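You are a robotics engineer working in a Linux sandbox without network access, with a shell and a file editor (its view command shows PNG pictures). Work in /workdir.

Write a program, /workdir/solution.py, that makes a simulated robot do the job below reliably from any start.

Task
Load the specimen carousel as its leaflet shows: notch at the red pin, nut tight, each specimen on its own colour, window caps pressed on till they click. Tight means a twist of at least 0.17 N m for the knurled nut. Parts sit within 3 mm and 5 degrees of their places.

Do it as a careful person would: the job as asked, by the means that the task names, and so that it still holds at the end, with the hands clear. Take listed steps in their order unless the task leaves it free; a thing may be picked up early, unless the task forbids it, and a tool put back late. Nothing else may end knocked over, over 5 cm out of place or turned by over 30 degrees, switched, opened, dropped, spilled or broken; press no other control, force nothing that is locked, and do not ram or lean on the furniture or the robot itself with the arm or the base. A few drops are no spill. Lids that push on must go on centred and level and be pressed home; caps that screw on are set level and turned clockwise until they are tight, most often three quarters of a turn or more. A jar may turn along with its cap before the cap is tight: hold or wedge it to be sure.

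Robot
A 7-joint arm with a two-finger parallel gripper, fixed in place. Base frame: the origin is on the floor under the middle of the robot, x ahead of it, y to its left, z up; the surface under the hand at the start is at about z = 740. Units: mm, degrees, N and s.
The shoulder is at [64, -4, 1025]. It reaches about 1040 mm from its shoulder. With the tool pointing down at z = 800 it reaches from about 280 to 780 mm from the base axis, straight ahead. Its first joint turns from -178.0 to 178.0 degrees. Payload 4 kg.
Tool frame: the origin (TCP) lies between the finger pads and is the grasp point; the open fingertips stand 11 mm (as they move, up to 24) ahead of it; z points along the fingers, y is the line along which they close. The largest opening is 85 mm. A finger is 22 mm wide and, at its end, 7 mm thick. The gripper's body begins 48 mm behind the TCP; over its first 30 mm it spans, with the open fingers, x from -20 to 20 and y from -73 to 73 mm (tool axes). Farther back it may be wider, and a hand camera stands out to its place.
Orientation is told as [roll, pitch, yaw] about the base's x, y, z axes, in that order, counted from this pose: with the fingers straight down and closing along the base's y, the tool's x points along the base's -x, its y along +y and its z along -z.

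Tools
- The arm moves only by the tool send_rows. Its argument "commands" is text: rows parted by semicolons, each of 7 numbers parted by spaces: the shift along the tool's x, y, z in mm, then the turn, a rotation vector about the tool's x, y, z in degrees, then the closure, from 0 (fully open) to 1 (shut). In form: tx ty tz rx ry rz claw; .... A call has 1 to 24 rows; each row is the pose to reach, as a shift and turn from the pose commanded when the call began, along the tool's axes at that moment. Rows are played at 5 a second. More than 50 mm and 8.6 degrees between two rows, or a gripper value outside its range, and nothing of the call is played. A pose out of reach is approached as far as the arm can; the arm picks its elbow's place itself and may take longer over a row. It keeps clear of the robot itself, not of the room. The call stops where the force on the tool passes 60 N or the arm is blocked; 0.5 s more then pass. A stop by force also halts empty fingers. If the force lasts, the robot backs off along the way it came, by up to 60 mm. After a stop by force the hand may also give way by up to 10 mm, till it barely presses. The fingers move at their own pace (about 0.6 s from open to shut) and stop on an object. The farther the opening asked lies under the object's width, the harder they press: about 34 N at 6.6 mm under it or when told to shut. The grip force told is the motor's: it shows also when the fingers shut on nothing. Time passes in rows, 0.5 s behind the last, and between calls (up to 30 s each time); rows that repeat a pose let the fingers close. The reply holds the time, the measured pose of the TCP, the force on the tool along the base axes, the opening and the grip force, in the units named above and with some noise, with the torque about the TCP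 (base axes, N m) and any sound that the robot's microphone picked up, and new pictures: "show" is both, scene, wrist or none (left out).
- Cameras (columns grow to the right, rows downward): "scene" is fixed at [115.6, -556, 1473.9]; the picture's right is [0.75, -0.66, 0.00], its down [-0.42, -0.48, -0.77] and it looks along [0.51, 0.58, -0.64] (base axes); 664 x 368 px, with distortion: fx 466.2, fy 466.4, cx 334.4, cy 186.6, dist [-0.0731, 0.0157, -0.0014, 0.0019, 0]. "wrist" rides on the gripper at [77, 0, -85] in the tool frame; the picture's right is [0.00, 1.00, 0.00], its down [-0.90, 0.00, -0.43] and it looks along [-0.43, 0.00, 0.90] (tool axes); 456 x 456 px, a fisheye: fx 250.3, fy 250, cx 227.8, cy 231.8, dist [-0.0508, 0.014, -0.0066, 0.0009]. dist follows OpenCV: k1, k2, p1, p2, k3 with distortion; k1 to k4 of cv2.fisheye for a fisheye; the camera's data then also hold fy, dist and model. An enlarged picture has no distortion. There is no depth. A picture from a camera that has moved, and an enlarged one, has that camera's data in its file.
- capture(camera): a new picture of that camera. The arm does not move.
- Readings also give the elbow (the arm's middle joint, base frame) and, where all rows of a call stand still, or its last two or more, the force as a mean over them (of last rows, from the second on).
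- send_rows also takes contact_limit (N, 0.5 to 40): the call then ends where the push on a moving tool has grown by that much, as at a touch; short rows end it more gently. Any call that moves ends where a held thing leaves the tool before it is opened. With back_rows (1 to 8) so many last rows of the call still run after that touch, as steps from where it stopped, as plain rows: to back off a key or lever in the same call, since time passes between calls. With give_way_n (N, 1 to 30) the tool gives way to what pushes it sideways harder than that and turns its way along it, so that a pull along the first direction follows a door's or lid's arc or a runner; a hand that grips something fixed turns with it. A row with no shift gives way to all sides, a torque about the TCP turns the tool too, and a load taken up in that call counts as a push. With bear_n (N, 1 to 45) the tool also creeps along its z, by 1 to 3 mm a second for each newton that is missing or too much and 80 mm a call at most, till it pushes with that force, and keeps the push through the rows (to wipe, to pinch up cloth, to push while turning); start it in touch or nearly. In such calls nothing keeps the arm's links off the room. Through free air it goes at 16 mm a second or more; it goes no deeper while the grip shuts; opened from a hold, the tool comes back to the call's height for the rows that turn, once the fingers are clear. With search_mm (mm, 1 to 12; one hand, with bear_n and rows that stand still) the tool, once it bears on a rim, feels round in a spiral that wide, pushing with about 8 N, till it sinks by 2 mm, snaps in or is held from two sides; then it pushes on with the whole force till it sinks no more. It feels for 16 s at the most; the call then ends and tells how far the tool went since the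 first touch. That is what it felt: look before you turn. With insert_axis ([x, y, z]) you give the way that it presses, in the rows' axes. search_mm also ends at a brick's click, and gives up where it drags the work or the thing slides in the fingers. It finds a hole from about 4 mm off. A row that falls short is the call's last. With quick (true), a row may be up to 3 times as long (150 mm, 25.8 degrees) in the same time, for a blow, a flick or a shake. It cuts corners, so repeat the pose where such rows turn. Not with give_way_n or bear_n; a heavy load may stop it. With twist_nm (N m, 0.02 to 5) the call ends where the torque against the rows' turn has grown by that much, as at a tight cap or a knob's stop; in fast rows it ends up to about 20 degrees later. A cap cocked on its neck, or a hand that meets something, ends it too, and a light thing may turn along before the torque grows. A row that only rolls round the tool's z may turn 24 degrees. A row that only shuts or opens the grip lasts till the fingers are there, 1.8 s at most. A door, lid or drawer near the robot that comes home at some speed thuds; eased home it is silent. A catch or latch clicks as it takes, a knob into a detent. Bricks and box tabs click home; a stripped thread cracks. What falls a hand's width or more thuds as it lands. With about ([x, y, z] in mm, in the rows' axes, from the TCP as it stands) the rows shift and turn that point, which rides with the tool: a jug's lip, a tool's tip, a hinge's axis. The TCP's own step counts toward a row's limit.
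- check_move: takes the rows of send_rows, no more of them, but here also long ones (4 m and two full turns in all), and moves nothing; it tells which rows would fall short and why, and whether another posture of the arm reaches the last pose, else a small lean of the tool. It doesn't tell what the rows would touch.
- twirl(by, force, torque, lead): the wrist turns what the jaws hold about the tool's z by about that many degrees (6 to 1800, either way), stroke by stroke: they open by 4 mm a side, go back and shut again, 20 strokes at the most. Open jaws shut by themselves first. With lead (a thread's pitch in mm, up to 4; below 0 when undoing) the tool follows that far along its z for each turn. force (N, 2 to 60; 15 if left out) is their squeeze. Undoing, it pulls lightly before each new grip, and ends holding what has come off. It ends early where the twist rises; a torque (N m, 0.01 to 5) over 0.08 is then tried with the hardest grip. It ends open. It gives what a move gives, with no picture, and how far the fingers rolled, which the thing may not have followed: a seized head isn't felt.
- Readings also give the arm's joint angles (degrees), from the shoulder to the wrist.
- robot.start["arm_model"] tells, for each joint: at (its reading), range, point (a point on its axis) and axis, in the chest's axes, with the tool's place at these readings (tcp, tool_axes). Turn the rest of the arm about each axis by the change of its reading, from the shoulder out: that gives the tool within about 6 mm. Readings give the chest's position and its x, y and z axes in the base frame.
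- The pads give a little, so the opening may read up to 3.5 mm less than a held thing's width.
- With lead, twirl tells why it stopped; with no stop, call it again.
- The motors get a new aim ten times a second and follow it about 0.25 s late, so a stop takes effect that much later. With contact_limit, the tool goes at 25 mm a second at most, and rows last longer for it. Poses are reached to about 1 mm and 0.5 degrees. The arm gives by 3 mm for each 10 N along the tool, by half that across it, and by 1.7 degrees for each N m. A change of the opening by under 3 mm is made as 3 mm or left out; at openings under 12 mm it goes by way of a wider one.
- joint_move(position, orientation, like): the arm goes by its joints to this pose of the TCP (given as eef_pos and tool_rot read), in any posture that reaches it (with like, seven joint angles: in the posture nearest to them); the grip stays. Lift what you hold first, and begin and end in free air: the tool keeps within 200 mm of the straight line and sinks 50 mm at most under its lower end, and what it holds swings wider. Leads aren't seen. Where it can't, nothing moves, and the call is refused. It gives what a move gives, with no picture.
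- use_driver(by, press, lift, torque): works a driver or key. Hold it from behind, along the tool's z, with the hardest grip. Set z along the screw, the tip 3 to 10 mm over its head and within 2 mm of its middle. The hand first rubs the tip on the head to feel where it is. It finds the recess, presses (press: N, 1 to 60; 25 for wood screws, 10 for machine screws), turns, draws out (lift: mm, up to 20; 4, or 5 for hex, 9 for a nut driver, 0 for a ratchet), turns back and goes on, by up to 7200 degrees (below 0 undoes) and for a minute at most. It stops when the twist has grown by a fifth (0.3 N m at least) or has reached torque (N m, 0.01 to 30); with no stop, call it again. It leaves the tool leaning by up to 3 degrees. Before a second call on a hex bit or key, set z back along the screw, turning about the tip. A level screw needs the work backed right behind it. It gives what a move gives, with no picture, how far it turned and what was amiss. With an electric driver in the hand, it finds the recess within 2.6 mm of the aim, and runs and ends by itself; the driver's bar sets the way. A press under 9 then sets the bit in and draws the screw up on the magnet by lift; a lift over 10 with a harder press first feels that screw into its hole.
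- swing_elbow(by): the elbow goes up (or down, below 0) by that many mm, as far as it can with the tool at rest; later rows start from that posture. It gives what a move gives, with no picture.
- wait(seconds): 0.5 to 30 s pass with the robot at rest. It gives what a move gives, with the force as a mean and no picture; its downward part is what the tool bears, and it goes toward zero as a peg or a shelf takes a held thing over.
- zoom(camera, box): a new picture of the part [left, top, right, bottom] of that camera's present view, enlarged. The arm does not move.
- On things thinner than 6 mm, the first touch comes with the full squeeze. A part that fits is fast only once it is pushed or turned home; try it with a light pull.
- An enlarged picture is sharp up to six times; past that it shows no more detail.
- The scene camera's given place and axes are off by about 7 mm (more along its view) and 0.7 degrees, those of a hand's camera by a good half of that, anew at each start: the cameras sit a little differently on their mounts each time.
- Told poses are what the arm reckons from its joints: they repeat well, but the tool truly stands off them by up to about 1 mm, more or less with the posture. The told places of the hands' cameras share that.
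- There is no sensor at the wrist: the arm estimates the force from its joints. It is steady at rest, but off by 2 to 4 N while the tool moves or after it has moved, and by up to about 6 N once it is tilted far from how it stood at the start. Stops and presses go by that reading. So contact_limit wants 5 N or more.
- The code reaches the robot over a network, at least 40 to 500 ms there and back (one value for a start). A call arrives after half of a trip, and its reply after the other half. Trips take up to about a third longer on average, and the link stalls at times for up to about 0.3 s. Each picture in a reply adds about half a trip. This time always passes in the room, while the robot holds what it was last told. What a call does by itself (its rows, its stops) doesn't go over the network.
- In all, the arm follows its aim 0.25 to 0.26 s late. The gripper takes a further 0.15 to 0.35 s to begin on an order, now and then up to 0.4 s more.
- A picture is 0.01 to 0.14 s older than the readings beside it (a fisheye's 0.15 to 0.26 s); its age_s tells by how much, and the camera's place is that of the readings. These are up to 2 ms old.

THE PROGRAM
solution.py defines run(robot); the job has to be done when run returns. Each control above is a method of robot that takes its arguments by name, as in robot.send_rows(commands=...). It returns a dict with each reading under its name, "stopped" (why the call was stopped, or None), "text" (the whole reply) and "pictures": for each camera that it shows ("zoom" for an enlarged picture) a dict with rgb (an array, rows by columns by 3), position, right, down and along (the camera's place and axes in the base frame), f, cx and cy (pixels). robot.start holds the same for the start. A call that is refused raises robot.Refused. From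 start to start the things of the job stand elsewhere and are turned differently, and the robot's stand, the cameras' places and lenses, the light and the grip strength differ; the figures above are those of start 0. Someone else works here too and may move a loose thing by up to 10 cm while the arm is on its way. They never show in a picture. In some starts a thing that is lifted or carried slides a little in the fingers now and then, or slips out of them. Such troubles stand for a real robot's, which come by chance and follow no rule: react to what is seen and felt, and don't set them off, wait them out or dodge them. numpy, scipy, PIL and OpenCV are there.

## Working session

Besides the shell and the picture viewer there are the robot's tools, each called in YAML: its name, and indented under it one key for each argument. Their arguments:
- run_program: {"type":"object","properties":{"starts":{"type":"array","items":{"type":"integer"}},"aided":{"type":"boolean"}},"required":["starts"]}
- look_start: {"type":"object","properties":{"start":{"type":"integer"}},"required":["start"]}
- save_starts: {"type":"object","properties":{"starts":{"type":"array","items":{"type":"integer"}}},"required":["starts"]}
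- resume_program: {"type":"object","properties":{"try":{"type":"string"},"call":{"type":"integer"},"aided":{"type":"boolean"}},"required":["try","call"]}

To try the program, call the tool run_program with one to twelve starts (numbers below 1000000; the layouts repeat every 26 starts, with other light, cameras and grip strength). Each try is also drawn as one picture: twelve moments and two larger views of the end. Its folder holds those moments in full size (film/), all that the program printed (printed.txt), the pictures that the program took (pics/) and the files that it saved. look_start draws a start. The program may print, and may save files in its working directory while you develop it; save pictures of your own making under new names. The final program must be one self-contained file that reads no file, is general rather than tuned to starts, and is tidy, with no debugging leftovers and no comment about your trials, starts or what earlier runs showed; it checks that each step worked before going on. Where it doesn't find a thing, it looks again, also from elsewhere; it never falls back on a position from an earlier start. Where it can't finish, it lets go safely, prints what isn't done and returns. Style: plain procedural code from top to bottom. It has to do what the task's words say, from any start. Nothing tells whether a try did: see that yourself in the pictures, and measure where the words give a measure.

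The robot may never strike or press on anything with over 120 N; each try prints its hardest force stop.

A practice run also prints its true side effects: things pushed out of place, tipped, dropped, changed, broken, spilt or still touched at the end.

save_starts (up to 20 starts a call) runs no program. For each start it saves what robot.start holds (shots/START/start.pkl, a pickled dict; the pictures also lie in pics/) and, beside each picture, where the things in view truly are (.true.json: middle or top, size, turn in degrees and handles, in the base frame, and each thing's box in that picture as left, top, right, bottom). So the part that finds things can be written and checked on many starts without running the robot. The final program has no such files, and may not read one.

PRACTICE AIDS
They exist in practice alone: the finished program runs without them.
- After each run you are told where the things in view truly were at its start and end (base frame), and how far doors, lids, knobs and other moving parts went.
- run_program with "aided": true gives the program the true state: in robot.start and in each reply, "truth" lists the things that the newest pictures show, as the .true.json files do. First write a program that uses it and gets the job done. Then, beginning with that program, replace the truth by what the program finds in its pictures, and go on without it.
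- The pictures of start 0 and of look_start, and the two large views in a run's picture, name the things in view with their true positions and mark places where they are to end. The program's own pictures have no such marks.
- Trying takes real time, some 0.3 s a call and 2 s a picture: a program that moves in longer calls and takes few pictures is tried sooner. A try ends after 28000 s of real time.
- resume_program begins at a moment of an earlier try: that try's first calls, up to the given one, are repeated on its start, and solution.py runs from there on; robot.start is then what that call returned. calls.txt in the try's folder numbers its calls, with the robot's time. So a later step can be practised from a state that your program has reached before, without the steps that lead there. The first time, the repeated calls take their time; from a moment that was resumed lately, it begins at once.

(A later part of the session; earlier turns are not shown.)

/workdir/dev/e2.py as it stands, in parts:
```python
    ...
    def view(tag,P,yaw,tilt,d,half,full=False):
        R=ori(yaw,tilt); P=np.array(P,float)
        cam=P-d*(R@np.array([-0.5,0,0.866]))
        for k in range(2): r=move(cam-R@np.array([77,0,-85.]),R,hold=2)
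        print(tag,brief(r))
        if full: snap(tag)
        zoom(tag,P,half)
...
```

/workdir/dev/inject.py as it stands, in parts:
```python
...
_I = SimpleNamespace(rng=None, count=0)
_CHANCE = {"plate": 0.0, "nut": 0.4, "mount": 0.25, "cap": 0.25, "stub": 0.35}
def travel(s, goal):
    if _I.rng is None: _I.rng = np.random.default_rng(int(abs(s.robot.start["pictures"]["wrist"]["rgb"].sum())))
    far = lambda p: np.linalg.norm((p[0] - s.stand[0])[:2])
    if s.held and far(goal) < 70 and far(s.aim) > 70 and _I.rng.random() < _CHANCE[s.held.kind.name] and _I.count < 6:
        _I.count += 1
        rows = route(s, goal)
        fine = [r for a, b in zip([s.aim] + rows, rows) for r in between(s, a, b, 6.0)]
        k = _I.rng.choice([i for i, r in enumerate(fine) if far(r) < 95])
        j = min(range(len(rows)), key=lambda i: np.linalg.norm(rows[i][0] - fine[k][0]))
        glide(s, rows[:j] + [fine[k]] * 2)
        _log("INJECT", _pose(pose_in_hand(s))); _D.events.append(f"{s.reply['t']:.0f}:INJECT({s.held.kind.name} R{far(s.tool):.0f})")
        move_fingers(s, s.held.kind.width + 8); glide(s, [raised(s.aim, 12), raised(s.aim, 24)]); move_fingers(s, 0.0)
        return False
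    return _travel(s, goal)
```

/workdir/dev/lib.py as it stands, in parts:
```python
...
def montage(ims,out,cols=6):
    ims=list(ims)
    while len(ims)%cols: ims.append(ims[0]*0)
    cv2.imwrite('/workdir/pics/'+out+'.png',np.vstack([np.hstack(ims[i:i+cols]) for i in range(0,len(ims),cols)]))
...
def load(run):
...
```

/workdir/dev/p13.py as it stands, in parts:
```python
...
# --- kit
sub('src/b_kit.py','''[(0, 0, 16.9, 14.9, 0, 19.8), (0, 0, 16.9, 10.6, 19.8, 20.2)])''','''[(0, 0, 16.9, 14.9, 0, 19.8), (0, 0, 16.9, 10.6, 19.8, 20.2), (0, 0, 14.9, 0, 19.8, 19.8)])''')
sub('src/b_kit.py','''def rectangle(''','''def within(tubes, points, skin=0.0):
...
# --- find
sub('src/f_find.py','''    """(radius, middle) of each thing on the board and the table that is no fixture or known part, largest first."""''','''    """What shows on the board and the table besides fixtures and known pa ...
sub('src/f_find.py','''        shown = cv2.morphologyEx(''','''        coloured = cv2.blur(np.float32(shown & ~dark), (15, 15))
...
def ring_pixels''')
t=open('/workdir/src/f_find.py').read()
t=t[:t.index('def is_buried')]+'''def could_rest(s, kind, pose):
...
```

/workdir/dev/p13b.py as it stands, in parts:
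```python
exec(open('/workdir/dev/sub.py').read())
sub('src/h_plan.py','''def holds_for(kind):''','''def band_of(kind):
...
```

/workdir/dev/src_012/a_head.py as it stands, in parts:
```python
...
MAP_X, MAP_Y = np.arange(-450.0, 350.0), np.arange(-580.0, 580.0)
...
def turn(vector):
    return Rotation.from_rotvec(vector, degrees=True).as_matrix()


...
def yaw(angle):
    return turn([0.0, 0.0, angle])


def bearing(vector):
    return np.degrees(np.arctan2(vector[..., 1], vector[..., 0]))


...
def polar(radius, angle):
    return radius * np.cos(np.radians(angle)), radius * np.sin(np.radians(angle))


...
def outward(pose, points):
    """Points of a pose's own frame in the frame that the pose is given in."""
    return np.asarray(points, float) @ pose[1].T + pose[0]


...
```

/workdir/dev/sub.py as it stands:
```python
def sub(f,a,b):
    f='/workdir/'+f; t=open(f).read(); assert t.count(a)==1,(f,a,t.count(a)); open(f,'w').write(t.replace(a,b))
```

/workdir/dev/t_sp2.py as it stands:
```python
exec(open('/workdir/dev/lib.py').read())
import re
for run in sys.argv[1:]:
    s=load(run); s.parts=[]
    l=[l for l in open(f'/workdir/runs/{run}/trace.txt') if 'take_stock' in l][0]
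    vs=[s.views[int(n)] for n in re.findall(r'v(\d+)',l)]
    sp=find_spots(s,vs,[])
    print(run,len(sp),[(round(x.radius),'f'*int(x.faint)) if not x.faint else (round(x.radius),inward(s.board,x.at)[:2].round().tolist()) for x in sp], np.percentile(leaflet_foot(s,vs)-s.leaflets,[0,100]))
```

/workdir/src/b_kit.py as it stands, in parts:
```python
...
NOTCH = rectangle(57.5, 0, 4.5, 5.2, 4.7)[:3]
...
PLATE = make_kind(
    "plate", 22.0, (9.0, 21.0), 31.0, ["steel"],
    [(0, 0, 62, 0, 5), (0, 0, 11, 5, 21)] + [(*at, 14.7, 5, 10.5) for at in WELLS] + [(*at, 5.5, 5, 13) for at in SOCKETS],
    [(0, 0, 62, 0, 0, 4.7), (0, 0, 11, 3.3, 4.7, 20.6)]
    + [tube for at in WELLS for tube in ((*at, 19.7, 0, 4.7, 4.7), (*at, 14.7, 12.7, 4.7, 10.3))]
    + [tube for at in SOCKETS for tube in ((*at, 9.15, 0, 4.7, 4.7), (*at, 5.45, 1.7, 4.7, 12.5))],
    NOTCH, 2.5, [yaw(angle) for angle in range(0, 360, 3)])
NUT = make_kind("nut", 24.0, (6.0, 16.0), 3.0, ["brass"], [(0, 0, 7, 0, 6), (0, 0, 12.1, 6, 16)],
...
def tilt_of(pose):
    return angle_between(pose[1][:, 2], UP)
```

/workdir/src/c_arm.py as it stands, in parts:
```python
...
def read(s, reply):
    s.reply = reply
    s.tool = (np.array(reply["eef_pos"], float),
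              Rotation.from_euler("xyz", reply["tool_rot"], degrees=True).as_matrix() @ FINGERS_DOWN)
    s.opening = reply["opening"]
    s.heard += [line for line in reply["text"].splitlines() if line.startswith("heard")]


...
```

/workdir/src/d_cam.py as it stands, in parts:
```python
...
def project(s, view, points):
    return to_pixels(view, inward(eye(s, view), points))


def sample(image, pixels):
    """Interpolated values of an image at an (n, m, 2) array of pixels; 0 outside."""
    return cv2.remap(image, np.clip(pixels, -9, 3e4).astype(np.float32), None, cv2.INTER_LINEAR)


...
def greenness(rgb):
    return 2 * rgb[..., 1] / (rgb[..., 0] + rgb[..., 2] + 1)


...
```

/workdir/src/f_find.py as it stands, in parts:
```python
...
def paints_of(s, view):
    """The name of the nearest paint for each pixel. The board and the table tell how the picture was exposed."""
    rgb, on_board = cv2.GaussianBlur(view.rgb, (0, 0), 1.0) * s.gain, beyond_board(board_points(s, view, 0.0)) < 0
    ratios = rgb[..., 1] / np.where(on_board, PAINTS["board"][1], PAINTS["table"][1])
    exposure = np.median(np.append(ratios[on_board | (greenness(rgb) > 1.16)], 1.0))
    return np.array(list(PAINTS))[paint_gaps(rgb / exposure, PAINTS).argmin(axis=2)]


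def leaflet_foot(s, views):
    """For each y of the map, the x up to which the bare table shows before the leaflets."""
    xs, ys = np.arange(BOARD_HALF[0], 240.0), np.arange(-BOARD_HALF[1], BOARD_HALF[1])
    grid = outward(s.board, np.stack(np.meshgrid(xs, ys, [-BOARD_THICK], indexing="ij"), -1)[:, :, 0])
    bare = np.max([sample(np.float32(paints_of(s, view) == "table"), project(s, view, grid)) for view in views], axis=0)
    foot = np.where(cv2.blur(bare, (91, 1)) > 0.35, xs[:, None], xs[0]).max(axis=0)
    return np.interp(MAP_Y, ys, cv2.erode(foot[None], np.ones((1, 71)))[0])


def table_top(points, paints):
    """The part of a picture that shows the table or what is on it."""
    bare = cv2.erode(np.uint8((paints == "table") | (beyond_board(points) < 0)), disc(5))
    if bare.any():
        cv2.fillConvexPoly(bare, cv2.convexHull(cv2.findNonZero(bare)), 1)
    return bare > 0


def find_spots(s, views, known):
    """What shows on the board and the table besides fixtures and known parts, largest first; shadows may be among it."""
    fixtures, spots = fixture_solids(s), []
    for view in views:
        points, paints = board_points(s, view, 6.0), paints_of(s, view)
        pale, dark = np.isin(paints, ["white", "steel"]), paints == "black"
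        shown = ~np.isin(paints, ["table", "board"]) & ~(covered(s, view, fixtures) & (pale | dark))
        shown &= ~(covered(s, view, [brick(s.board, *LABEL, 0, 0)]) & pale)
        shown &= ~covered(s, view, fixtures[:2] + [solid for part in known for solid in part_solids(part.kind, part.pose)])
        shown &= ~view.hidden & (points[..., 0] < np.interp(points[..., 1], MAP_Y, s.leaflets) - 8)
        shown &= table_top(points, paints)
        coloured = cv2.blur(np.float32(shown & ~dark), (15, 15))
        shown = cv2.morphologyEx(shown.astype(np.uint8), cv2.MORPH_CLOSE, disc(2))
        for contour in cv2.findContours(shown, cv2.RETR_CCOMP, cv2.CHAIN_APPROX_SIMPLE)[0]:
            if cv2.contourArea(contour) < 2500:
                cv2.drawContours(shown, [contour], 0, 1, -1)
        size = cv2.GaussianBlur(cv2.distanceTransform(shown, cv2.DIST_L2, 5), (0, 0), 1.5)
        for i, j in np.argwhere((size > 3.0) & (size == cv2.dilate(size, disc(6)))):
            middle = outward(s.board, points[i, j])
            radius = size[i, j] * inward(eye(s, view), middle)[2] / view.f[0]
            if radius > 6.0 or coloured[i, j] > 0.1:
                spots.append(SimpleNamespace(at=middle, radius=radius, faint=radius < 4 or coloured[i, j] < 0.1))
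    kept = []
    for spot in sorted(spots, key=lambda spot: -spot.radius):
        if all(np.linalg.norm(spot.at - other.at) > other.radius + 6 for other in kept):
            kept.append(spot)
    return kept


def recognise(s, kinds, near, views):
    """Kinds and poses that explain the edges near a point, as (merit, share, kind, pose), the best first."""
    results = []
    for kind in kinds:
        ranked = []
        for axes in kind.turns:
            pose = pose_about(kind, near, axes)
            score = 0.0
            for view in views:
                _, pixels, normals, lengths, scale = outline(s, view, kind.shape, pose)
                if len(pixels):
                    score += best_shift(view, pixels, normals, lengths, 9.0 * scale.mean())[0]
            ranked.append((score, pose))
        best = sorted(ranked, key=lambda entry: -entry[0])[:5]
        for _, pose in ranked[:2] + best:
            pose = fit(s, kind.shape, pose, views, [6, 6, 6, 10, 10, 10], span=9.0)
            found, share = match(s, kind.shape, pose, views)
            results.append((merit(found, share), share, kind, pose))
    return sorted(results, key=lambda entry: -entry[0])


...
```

View /workdir/pics/sp.png

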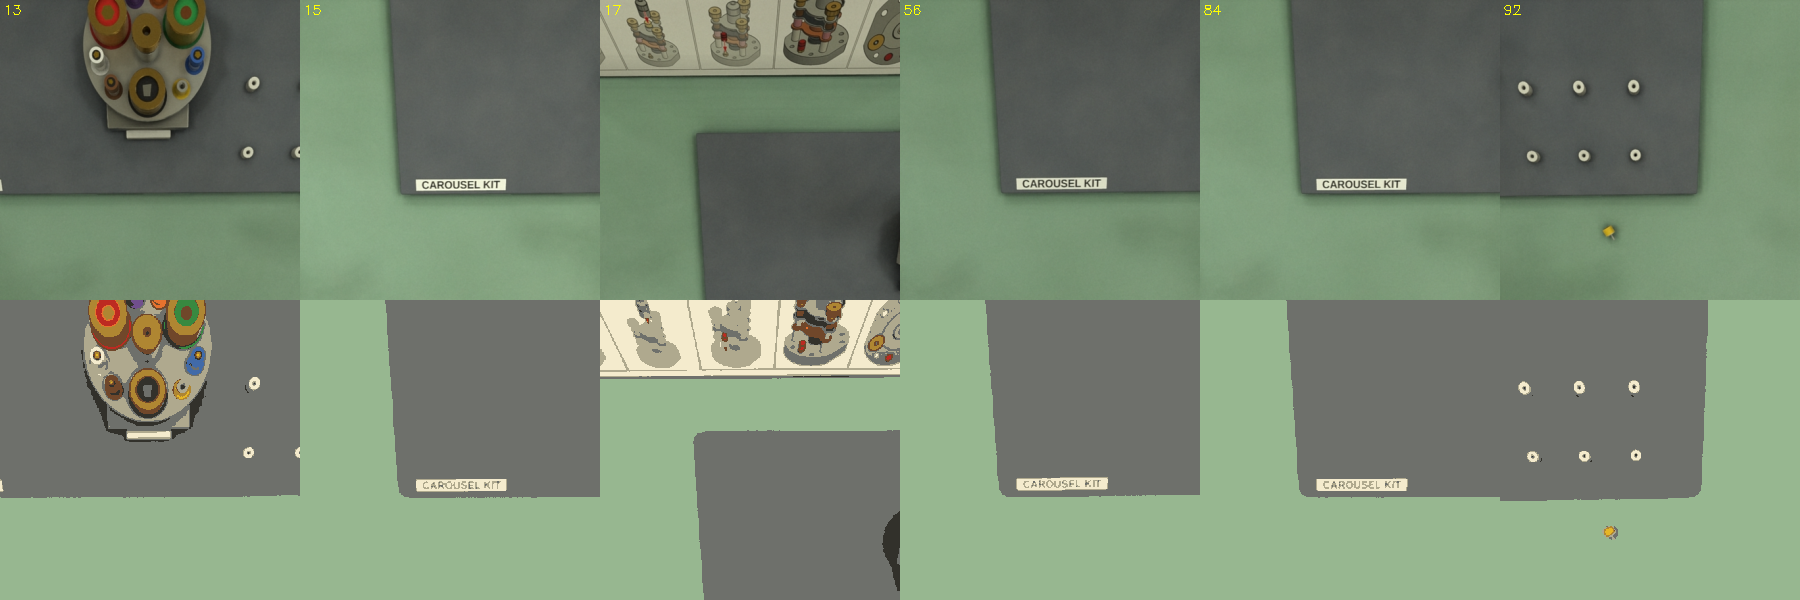

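```bash
cd /workdir && python - <<'E'
exec(open('/workdir/dev/sub.py').read())
sub('src/f_find.py','''        coloured = cv2.blur(np.float32(shown & ~dark), (15, 15))
''','''        coloured = shown & ~dark
''')
sub('src/f_find.py','''            if radius > 6.0 or coloured[i, j] > 0.1:
                spots.append(SimpleNamespace(at=middle, radius=radius, faint=radius < 4 or coloured[i, j] < 0.1))''','''            half = int(size[i, j])
            dull = coloured[max(i - half, 0):i + half, max(j - half, 0):j + half].mean() < 0.15
            if radius > 6.0 or not dull:
                spots.append(SimpleNamespace(at=middle, radius=radius, faint=dull or radius < 4))''')
sub('src/f_find.py','''    bare = np.max([sample(np.float32(paints_of(s, view) == "table"), project(s, view, grid)) for view in views], axis=0)''','''    bare = np.float32(np.any([greenness(sample(view.rgb * s.gain, project(s, view, grid))) > 1.15 for view in views], axis=0))''')
E
cat > dev/t_lf2.py <<'E'
exec(open('/workdir/dev/lib.py').read())
import re
ims=[]
for run in sys.argv[1:]:
    s=load(run); s.parts=[]
    l=[l for l in open(f'/workdir/runs/{run}/trace.txt') if 'take_stock' in l][0]
    vs=[s.views[int(n)] for n in re.findall(r'v(\d+)',l)]
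    new=leaflet_foot(s,vs)
    xs,ys=np.arange(260,110,-1.),np.arange(440,-440,-1.)
    g=outward(s.board,np.stack(np.meshgrid(xs,ys,[-12],indexing='ij'),-1)[:,:,0])
    im=np.zeros(g.shape,np.uint8)
    for v in vs[2:5]:
        f=sample(v.rgb,project(s,v,g)); m=f.min(axis=2)>0; im[m]=f[m]
    im=im[:,:,::-1].copy()
    for j,y in enumerate(ys):
        for L,c in ((s.leaflets,(0,0,255)),(new,(255,255,0))): im[int(np.clip(260-np.interp(y,MAP_Y,L),0,149)),j]=c
    cv2.putText(im,run,(3,14),0,0.45,(0,255,255),1); ims.append(im)
montage(ims,'lf',2)
E
python dev/t_lf2.py 011_start0 011_start3 011_start6 011_start7 011_start9 011_start12 012_start2 012_start4 012_start35 009_start1 2>&1 | tail -2 || true
```

```text
(no output)
```

View /workdir/pics/lf.png

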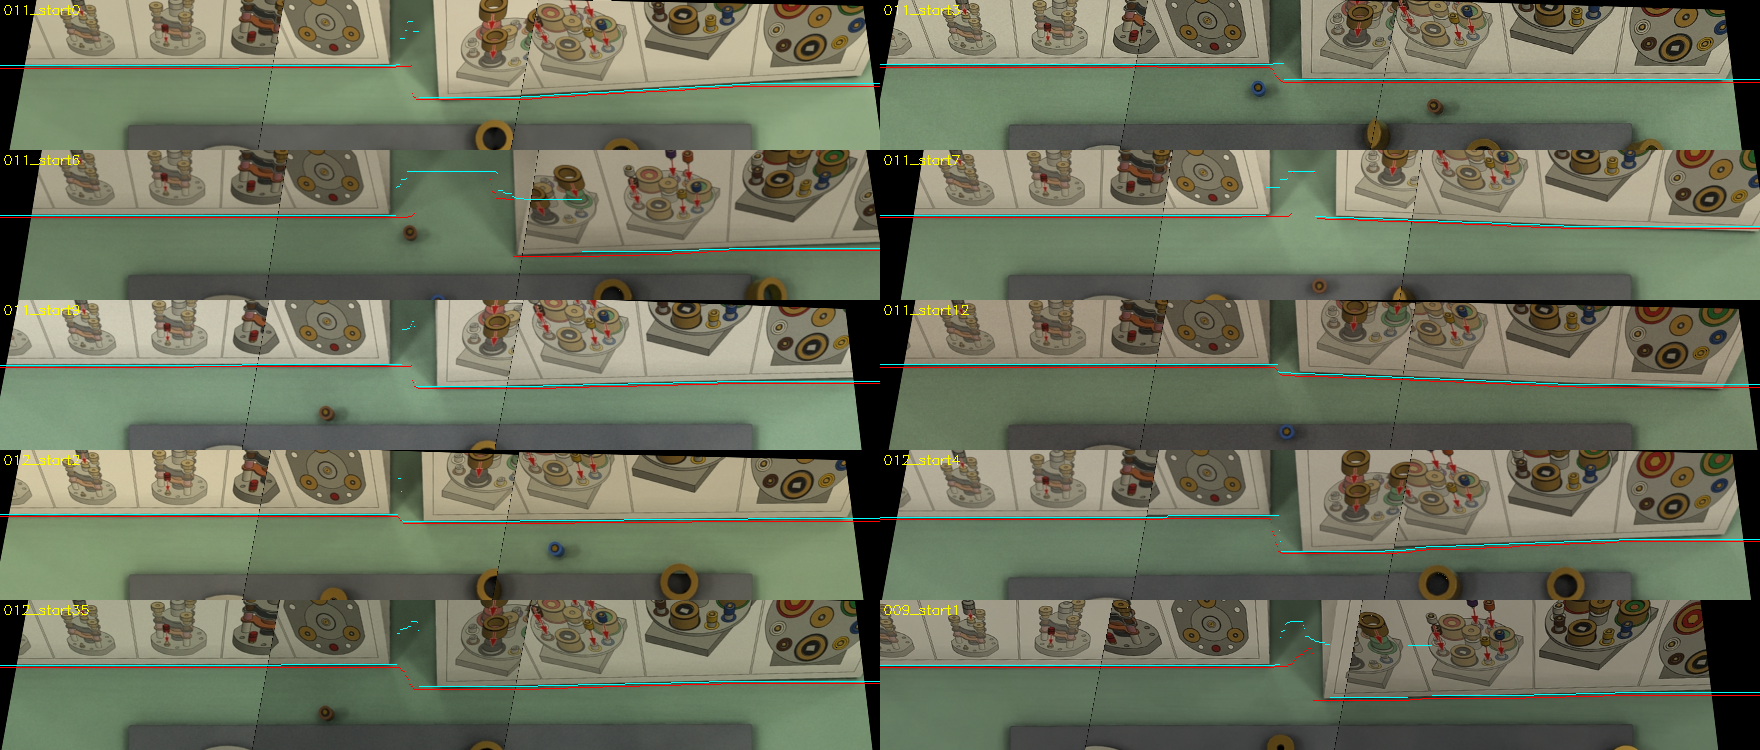

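```bash
cd /workdir && python - <<'E'
t=open('/workdir/src/f_find.py').read()
a=t.index('    bare = np.float32(np.any'); b=t.index('def table_top')
t=t[:a]+'''    bare = np.any([greenness(sample(view.rgb * s.gain, project(s, view, grid))) > 1.15 for view in views], axis=0)
    bare = cv2.morphologyEx(np.uint8(bare), cv2.MORPH_OPEN, np.ones((3, 45)))
    foot = np.where(bare, xs[:, None], xs[0]).max(axis=0)
    return np.interp(MAP_Y, ys, cv2.erode(cv2.dilate(foot[None], np.ones((1, 51))), np.ones((1, 91)))[0])


'''+t[b:]
open('/workdir/src/f_find.py','w').write(t)
E
python dev/t_lf2.py 011_start0 011_start3 011_start6 011_start7 011_start9 011_start12 012_start2 012_start4 012_start35 009_start1 009_start10 009_start11; python dev/t_sp2.py 011_start6 011_start9 012_start4 | sed "s/, '')/)/g"
```

```text
011_start6 14 [(58), (19), (18), (17), (14), (14), (13), (11, [-154.0, 220.0]), (7), (7), (6), (6), (6), (6)] [-56.  45.]
011_start9 14 [(58), (18), (18), (17), (14), (14), (13), (11, [-150.0, 225.0]), (7), (6), (6), (5), (5), (5)] [ 0. 62.]
012_start4 15 [(58), (19), (18), (17), (14), (14), (12), (12), (7), (7), (7), (6), (6), (6), (5)] [ 1. 36.]
```

View /workdir/pics/lf.png

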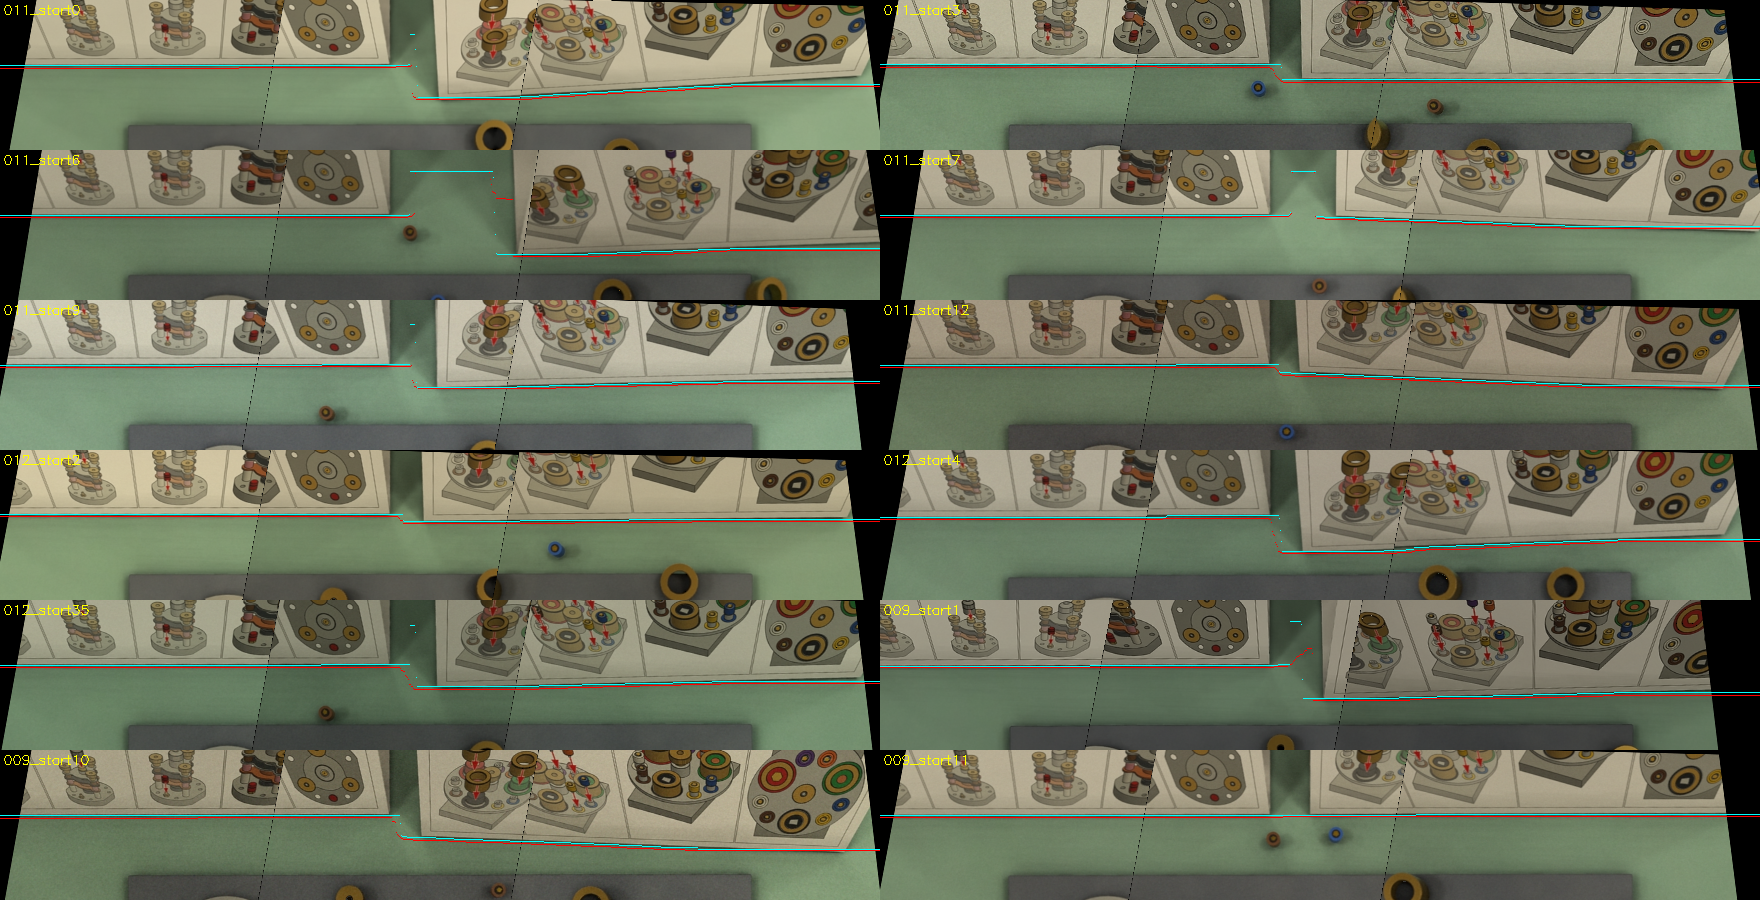

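```bash
cd /workdir && python - <<'E'
exec(open('/workdir/dev/sub.py').read())
sub('src/b_kit.py','''    NOTCH, 2.5, [yaw(angle) for angle in range(0, 360, 3)])''','''    NOTCH, 2.5, [yaw(angle) for angle in range(0, 360, 3)] + [
        turn([*polar(tilt, side), 0]) @ yaw(angle) for tilt, step in ((12, 60), (24, 30), (36, 20))
        for side in range(0, 360, step) for angle in range(0, 360, 8)])''')
sub('src/f_find.py','''key=lambda entry: -entry[0])[:5]
''','''key=lambda entry: -entry[0])[:12 if kind is PLATE else 5]
''')
t=open('/workdir/dev/inject.py').read()
t=t.replace('"plate": 0.0','"plate": 0.7').replace("if far(r) < 95])","if far(r) < (140 if s.held.kind is PLATE else 95)])").replace("and _I.count < 6:\n","and _I.count < 7:\n        if s.held.kind is PLATE: _CHANCE['plate'] /= 2\n")
open('/workdir/dev/inject.py','w').write(t)
E
cat > dev/t_pl.py <<'E'
exec(open('/workdir/dev/lib.py').read())
s=load('012_start4'); s.parts=[]
import re
l=[l for l in open(f'/workdir/runs/012_start4/trace.txt') if 'inspect  [plate' in l][0]; print(l)
near=np.array([float(x) for x in re.findall(r'\[([-\d. ]+)\]',l)[-1].split()])
ns=[n for n,v in s.views.items() if n<40 and np.linalg.norm(project(s,v,near)-225)<40]; print(ns)
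t0=time.time(); r=recognise(s,[PLATE],near,[s.views[n] for n in ns[-2:]]); print(time.time()-t0)
for m,sh,k,p in r: print(round(m),round(sh,2),tilt_of(p).round(),bearing(p[1][:,0]).round())
E
python dev/t_pl.py; python dev/build.py dev/dbg.py dev/inject.py
```

```text
   38.2   inspect  [plate] [704.4 165.6 761. ]

[24, 26]
4.443087339401245
1936 0.94 0.0 24.0
1935 0.94 1.0 25.0
1932 0.94 1.0 24.0
1531 0.86 1.0 145.0
1518 0.86 1.0 145.0
1483 0.85 1.0 -96.0
1480 0.85 1.0 -95.0
1457 0.85 1.0 144.0
1416 0.84 1.0 -96.0
1286 0.81 5.0 24.0
1192 0.79 8.0 24.0
1191 0.79 7.0 24.0
-191 0.51 1.0 0.0
-202 0.51 1.0 4.0
```

run_program:
  starts: [28,30,34,37]
  aided: true

```text
start 28: the program ran to its end; ended at 1353 s after 583 calls; force stops 0; side effects: none; picture: runs/015_start28/film.png
truly, at the start (base frame, mm): carousel plate middle [704.0, 215.0, 762.0], turned -65.0 degrees; polished mount middle [577.0, 190.0, 761.0], turned -90.0 degrees; polished mount middle [520.0, 140.0, 761.0], turned 77.0 degrees; polished mount middle [577.0, 255.0, 761.0], turned -90.0 degrees; tall stub middle [477.0, -248.0, 749.0], turned 70.0 degrees; tall stub middle [809.0, -121.0, 749.0], turned 68.0 degrees; tall stub middle [583.0, -186.0, 761.0], turned 106.0 degrees; tall stub middle [597.0, -244.0, 761.0], turned -149.0 degrees; tall stub middle [468.0, -191.0, 749.0], turned -3.0 degrees; tall stub middle [667.0, 92.0, 761.0], turned -135.0 degrees; knurled nut middle [758.0, 99.0, 760.0], turned -135.0 degrees; window cap middle [770.0, -50.0, 762.0], turned 155.0 degrees; window cap middle [727.0, -185.0, 762.0], turned -90.0 degrees; window cap middle [774.0, -239.0, 762.0], turned -104.0 degrees
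truly, at the end (base frame, mm): carousel plate middle [652.0, 0.0, 790.0], turned -90.0 degrees; polished mount middle [612.0, -1.0, 794.0], turned -77.0 degrees; polished mount middle [672.0, -35.0, 794.0], turned 55.0 degrees; polished mount middle [672.0, 34.0, 794.0], turned -90.0 degrees; tall stub middle [618.0, -35.0, 795.0], turned 49.0 degrees; tall stub middle [640.0, -47.0, 795.0], turned 78.0 degrees; tall stub middle [694.0, -11.0, 795.0], turned -174.0 degrees; tall stub middle [694.0, 11.0, 795.0], turned -164.0 degrees; tall stub middle [639.0, 46.0, 795.0], turned 23.0 degrees; tall stub middle [618.0, 33.0, 795.0], turned -124.0 degrees; knurled nut middle [652.0, -1.0, 809.0], turned -163.0 degrees; window cap middle [672.0, 34.0, 795.0], turned 163.0 degrees; window cap middle [612.0, -1.0, 795.0], turned -23.0 degrees; window cap middle [672.0, -35.0, 795.0], turned -110.0 degrees; loading stand middle [652.0, -1.0, 781.0], turned -90.0 degrees; carousel kit board middle [652.0, 0.0, 750.0], turned -90.0 degrees
The carousel is loaded.
t=1353 172:INJECT(plate R0); 177:put(plate); 226:find_again(plate); 556:row 8: left ; 556:INJECT(mount R116); 560:put(mount); 596:find_again(mount); 643:INJECT(mount R80); 648:put(mount); 691:find_again(mount); 707:INJECT(mount R41); 711:put(mount); 744:find_again(mount); 766:INJECT(cap R46); 770:put(cap); 828:find_again(cap); 892:INJECT(cap R39); 896:put(cap); 931:find_again(cap); 986:row 4: left ; 1121:search(stub); 1132:looks_home(stub); 1132:confirm(stub stub); 1170:find_again(stub); 1197:INJECT(stub R54); 1202:put(stub); 1248:find_again(stub)

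start 30: the program ran to its end; ended at 1937 s after 787 calls; force stops 0; side effects: none; picture: runs/015_start30/film.png
truly, at the start (base frame, mm): carousel plate middle [704.0, 165.0, 762.0], turned -65.0 degrees; polished mount middle [528.0, 80.0, 761.0], turned 153.0 degrees; polished mount middle [500.0, 128.0, 749.0], turned 49.0 degrees; polished mount middle [577.0, 205.0, 761.0], turned -90.0 degrees; tall stub middle [631.0, -400.0, 749.0], turned -46.0 degrees; tall stub middle [736.0, -133.0, 761.0], turned 27.0 degrees; tall stub middle [506.0, -331.0, 749.0], turned -46.0 degrees; tall stub middle [586.0, -303.0, 761.0], turned 97.0 degrees; tall stub middle [525.0, -369.0, 749.0], turned 80.0 degrees; tall stub middle [658.0, -159.0, 761.0], turned -54.0 degrees; knurled nut middle [660.0, 53.0, 760.0], turned 124.0 degrees; window cap middle [772.0, -179.0, 762.0], turned 38.0 degrees; window cap middle [770.0, -296.0, 762.0], turned 119.0 degrees; window cap middle [739.0, -379.0, 750.0], turned -11.0 degrees; loading stand middle [652.0, -50.0, 781.0], turned -90.0 degrees; carousel kit board middle [652.0, -50.0, 750.0], turned -90.0 degrees
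truly, at the end (base frame, mm): carousel plate middle [652.0, -51.0, 790.0], turned -89.0 degrees; polished mount middle [612.0, -51.0, 794.0], turned 147.0 degrees; polished mount middle [672.0, -85.0, 794.0], turned 9.0 degrees; polished mount middle [671.0, -16.0, 794.0], turned -123.0 degrees; tall stub middle [618.0, -85.0, 795.0], turned -71.0 degrees; tall stub middle [640.0, -97.0, 795.0], turned 33.0 degrees; tall stub middle [694.0, -61.0, 795.0], turned -45.0 degrees; tall stub middle [693.0, -39.0, 795.0], turned 92.0 degrees; tall stub middle [639.0, -4.0, 795.0], turned -24.0 degrees; tall stub middle [617.0, -17.0, 795.0], turned 22.0 degrees; knurled nut middle [652.0, -50.0, 809.0], turned 107.0 degrees; window cap middle [671.0, -16.0, 795.0], turned 84.0 degrees; window cap middle [672.0, -85.0, 795.0], turned 119.0 degrees; window cap middle [612.0, -51.0, 795.0], turned -126.0 degrees; loading stand middle [652.0, -50.0, 781.0], turned -90.0 degrees; carousel kit board middle [652.0, -50.0, 750.0], turned -90.0 degrees
The carousel is loaded.
t=1937 180:INJECT(plate R73); 185:put(plate); 389:find_again(plate); 408:INJECT(plate R22); 413:put(plate); 642:find_again(plate); 954:INJECT(mount R89); 958:put(mount); 987:find_again(mount); 1026:pick(mount); 1064:find_again(mount); 1080:row 14: left; 1080:put(mount); 1117:find_again(mount); 1156:search(mount); 1184:INJECT(mount R40); 1189:put(mount); 1224:find_again(mount); 1263:search(cap); 1325:row 4: left ; 1431:INJECT(stub R88); 1435:put(stub); 1467:find_again(stub); 1485:INJECT(stub R43); 1490:put(stub); 1525:find_again(stub); 1553:INJECT(stub R59); 1557:put(stub); 1620:find_again(stub); 1792:find_again(stub); 1792:free_up(stub stub); 1859:find_again(stub)

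start 34: the program ran to its end; ended at 1280 s after 544 calls; force stops 0; side effects: none; picture: runs/015_start34/film.png
truly, at the start (base frame, mm): carousel plate middle [704.0, 215.0, 762.0], turned -65.0 degrees; polished mount middle [577.0, 190.0, 761.0], turned -90.0 degrees; polished mount middle [577.0, 125.0, 761.0], turned -90.0 degrees; polished mount middle [500.0, 277.0, 749.0], turned -145.0 degrees; tall stub middle [623.0, -327.0, 749.0], turned 117.0 degrees; tall stub middle [683.0, -66.0, 761.0], turned -111.0 degrees; tall stub middle [552.0, -277.0, 761.0], turned 102.0 degrees; tall stub middle [598.0, -267.0, 761.0], turned -10.0 degrees; tall stub middle [603.0, -231.0, 761.0], turned 164.0 degrees; tall stub middle [777.0, -35.0, 761.0], turned -56.0 degrees; knurled nut middle [702.0, 89.0, 760.0], turned 160.0 degrees; window cap middle [727.0, -115.0, 762.0], turned -90.0 degrees; window cap middle [752.0, -185.0, 762.0], turned -21.0 degrees; window cap middle [744.0, -324.0, 756.0], turned 154.0 degrees; loading stand middle [652.0, 0.0, 781.0], turned -90.0 degrees; carousel kit board middle [652.0, 0.0, 750.0], turned -90.0 degrees
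truly, at the end (base frame, mm): carousel plate middle [652.0, 0.0, 790.0], turned -90.0 degrees; polished mount middle [612.0, 0.0, 794.0], turned -110.0 degrees; polished mount middle [672.0, -34.0, 794.0], turned -110.0 degrees; polished mount middle [672.0, 35.0, 794.0], turned -145.0 degrees; tall stub middle [618.0, -34.0, 795.0], turned 148.0 degrees; tall stub middle [640.0, -46.0, 795.0], turned -32.0 degrees; tall stub middle [694.0, -11.0, 795.0], turned -169.0 degrees; tall stub middle [694.0, 12.0, 795.0], turned -21.0 degrees; tall stub middle [640.0, 47.0, 795.0], turned -166.0 degrees; tall stub middle [618.0, 35.0, 795.0], turned 19.0 degrees; knurled nut middle [653.0, 0.0, 809.0], turned 86.0 degrees; window cap middle [672.0, 35.0, 795.0], turned -145.0 degrees; window cap middle [672.0, -34.0, 795.0], turned 64.0 degrees; window cap middle [612.0, 0.0, 795.0], turned 135.0 degrees; loading stand middle [653.0, 0.0, 781.0], turned -90.0 degrees; carousel kit board middle [652.0, 0.0, 750.0], turned -90.0 degrees
The carousel is loaded.
t=1280 173:INJECT(plate R103); 177:put(plate); 245:find_again(plate); 348:INJECT(nut R10); 352:put(nut); 386:find_again(nut); 750:row 4: left ; 794:row 4: left ; 837:find_again(cap); 851:INJECT(cap R62); 856:put(cap); 900:find_again(cap); 963:find_again(cap); 1014:find_again(cap); 1049:row 4: left

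start 37: the program ran to its end; ended at 1176 s after 515 calls; force stops 0; side effects: none; picture: runs/015_start37/film.png
truly, at the start (base frame, mm): carousel plate middle [704.0, 265.0, 762.0], turned -65.0 degrees; polished mount middle [577.0, 240.0, 761.0], turned -90.0 degrees; polished mount middle [577.0, 175.0, 761.0], turned -90.0 degrees; polished mount middle [577.0, 305.0, 761.0], turned -90.0 degrees; tall stub middle [591.0, -181.0, 761.0], turned -156.0 degrees; tall stub middle [824.0, 35.0, 749.0], turned -30.0 degrees; tall stub middle [484.0, -135.0, 749.0], turned -169.0 degrees; tall stub middle [539.0, -236.0, 761.0], turned 7.0 degrees; tall stub middle [588.0, -259.0, 761.0], turned -79.0 degrees; tall stub middle [820.0, 95.0, 749.0], turned 140.0 degrees; knurled nut middle [722.0, 150.0, 760.0], turned -90.0 degrees; window cap middle [767.0, -47.0, 762.0], turned 140.0 degrees; window cap middle [714.0, -136.0, 762.0], turned 32.0 degrees; window cap middle [730.0, -255.0, 762.0], turned 134.0 degrees
truly, at the end (base frame, mm): carousel plate middle [653.0, 50.0, 790.0], turned -90.0 degrees; polished mount middle [613.0, 50.0, 794.0], turned -72.0 degrees; polished mount middle [672.0, 15.0, 794.0], turned -109.0 degrees; polished mount middle [673.0, 84.0, 794.0], turned -123.0 degrees; tall stub middle [619.0, 16.0, 795.0], turned 168.0 degrees; tall stub middle [640.0, 3.0, 795.0], turned -30.0 degrees; tall stub middle [694.0, 39.0, 795.0], turned -81.0 degrees; tall stub middle [694.0, 61.0, 795.0], turned -3.0 degrees; tall stub middle [641.0, 96.0, 795.0], turned -50.0 degrees; tall stub middle [619.0, 84.0, 795.0], turned -165.0 degrees; knurled nut middle [653.0, 50.0, 809.0], turned -115.0 degrees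; window cap middle [673.0, 84.0, 795.0], turned -112.0 degrees; window cap middle [673.0, 15.0, 795.0], turned 107.0 degrees; window cap middle [613.0, 50.0, 795.0], turned 104.0 degrees; loading stand middle [653.0, 50.0, 781.0], turned -90.0 degrees; carousel kit board middle [652.0, 50.0, 750.0], turned -90.0 degrees
The carousel is loaded.
t=1176 432:INJECT(mount R40); 436:put(mount); 465:find_again(mount); 484:row 4: left ; 484:pick(mount); 507:find_again(mount); 552:INJECT(mount R68); 556:put(mount); 648:find_again(mount); 713:find_again(mount); 773:find_again(mount); 809:search(mount); 938:row 4: left ; 993:INJECT(stub R44); 997:put(stub); 1030:find_again(stub)
```

```bash
cd /workdir && ls && wc -l src/*.py && cat dev/build.py dev/ev.sh
```

```text
dev
pics
runs
shots
solution.py
src
start0
  107 src/a_head.py
  105 src/b_kit.py
  125 src/c_arm.py
  142 src/c_map.py
  107 src/d_cam.py
  167 src/e_fit.py
  169 src/f_find.py
  143 src/g_look.py
  161 src/h_plan.py
   73 src/i_seat.py
  197 src/j_hand.py
  136 src/k_main.py
 1632 total
import sys,glob
parts=sorted(glob.glob('/workdir/src/*.py'))
open('/workdir/solution.py','w').write(''.join(open(f).read() for f in parts+sys.argv[1:]))
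#!/bin/bash
# ev.sh run t0 t1 : condensed trace
grep -E "plan |inspect\)|find_again |comb |survey  |left the tool|glide failed|has_room.*False|set_aside|heard: thud|INJECT|SLID|False \(|nudge|search_mm|Error|looks_home.*False" /workdir/runs/$1/trace.txt | grep -v "= None (find_again\|= None (comb\|= None (set_aside\|= None (inspect" | sed -e 's/  */ /g' -e 's/; the commanded.*//' -e 's/survey .*/survey/' -e 's/comb .*/comb/' | awk -v a=${2:-0} -v b=${3:-99999} '$1>=a && $1<=b' | cut -c1-${4:-210}
```

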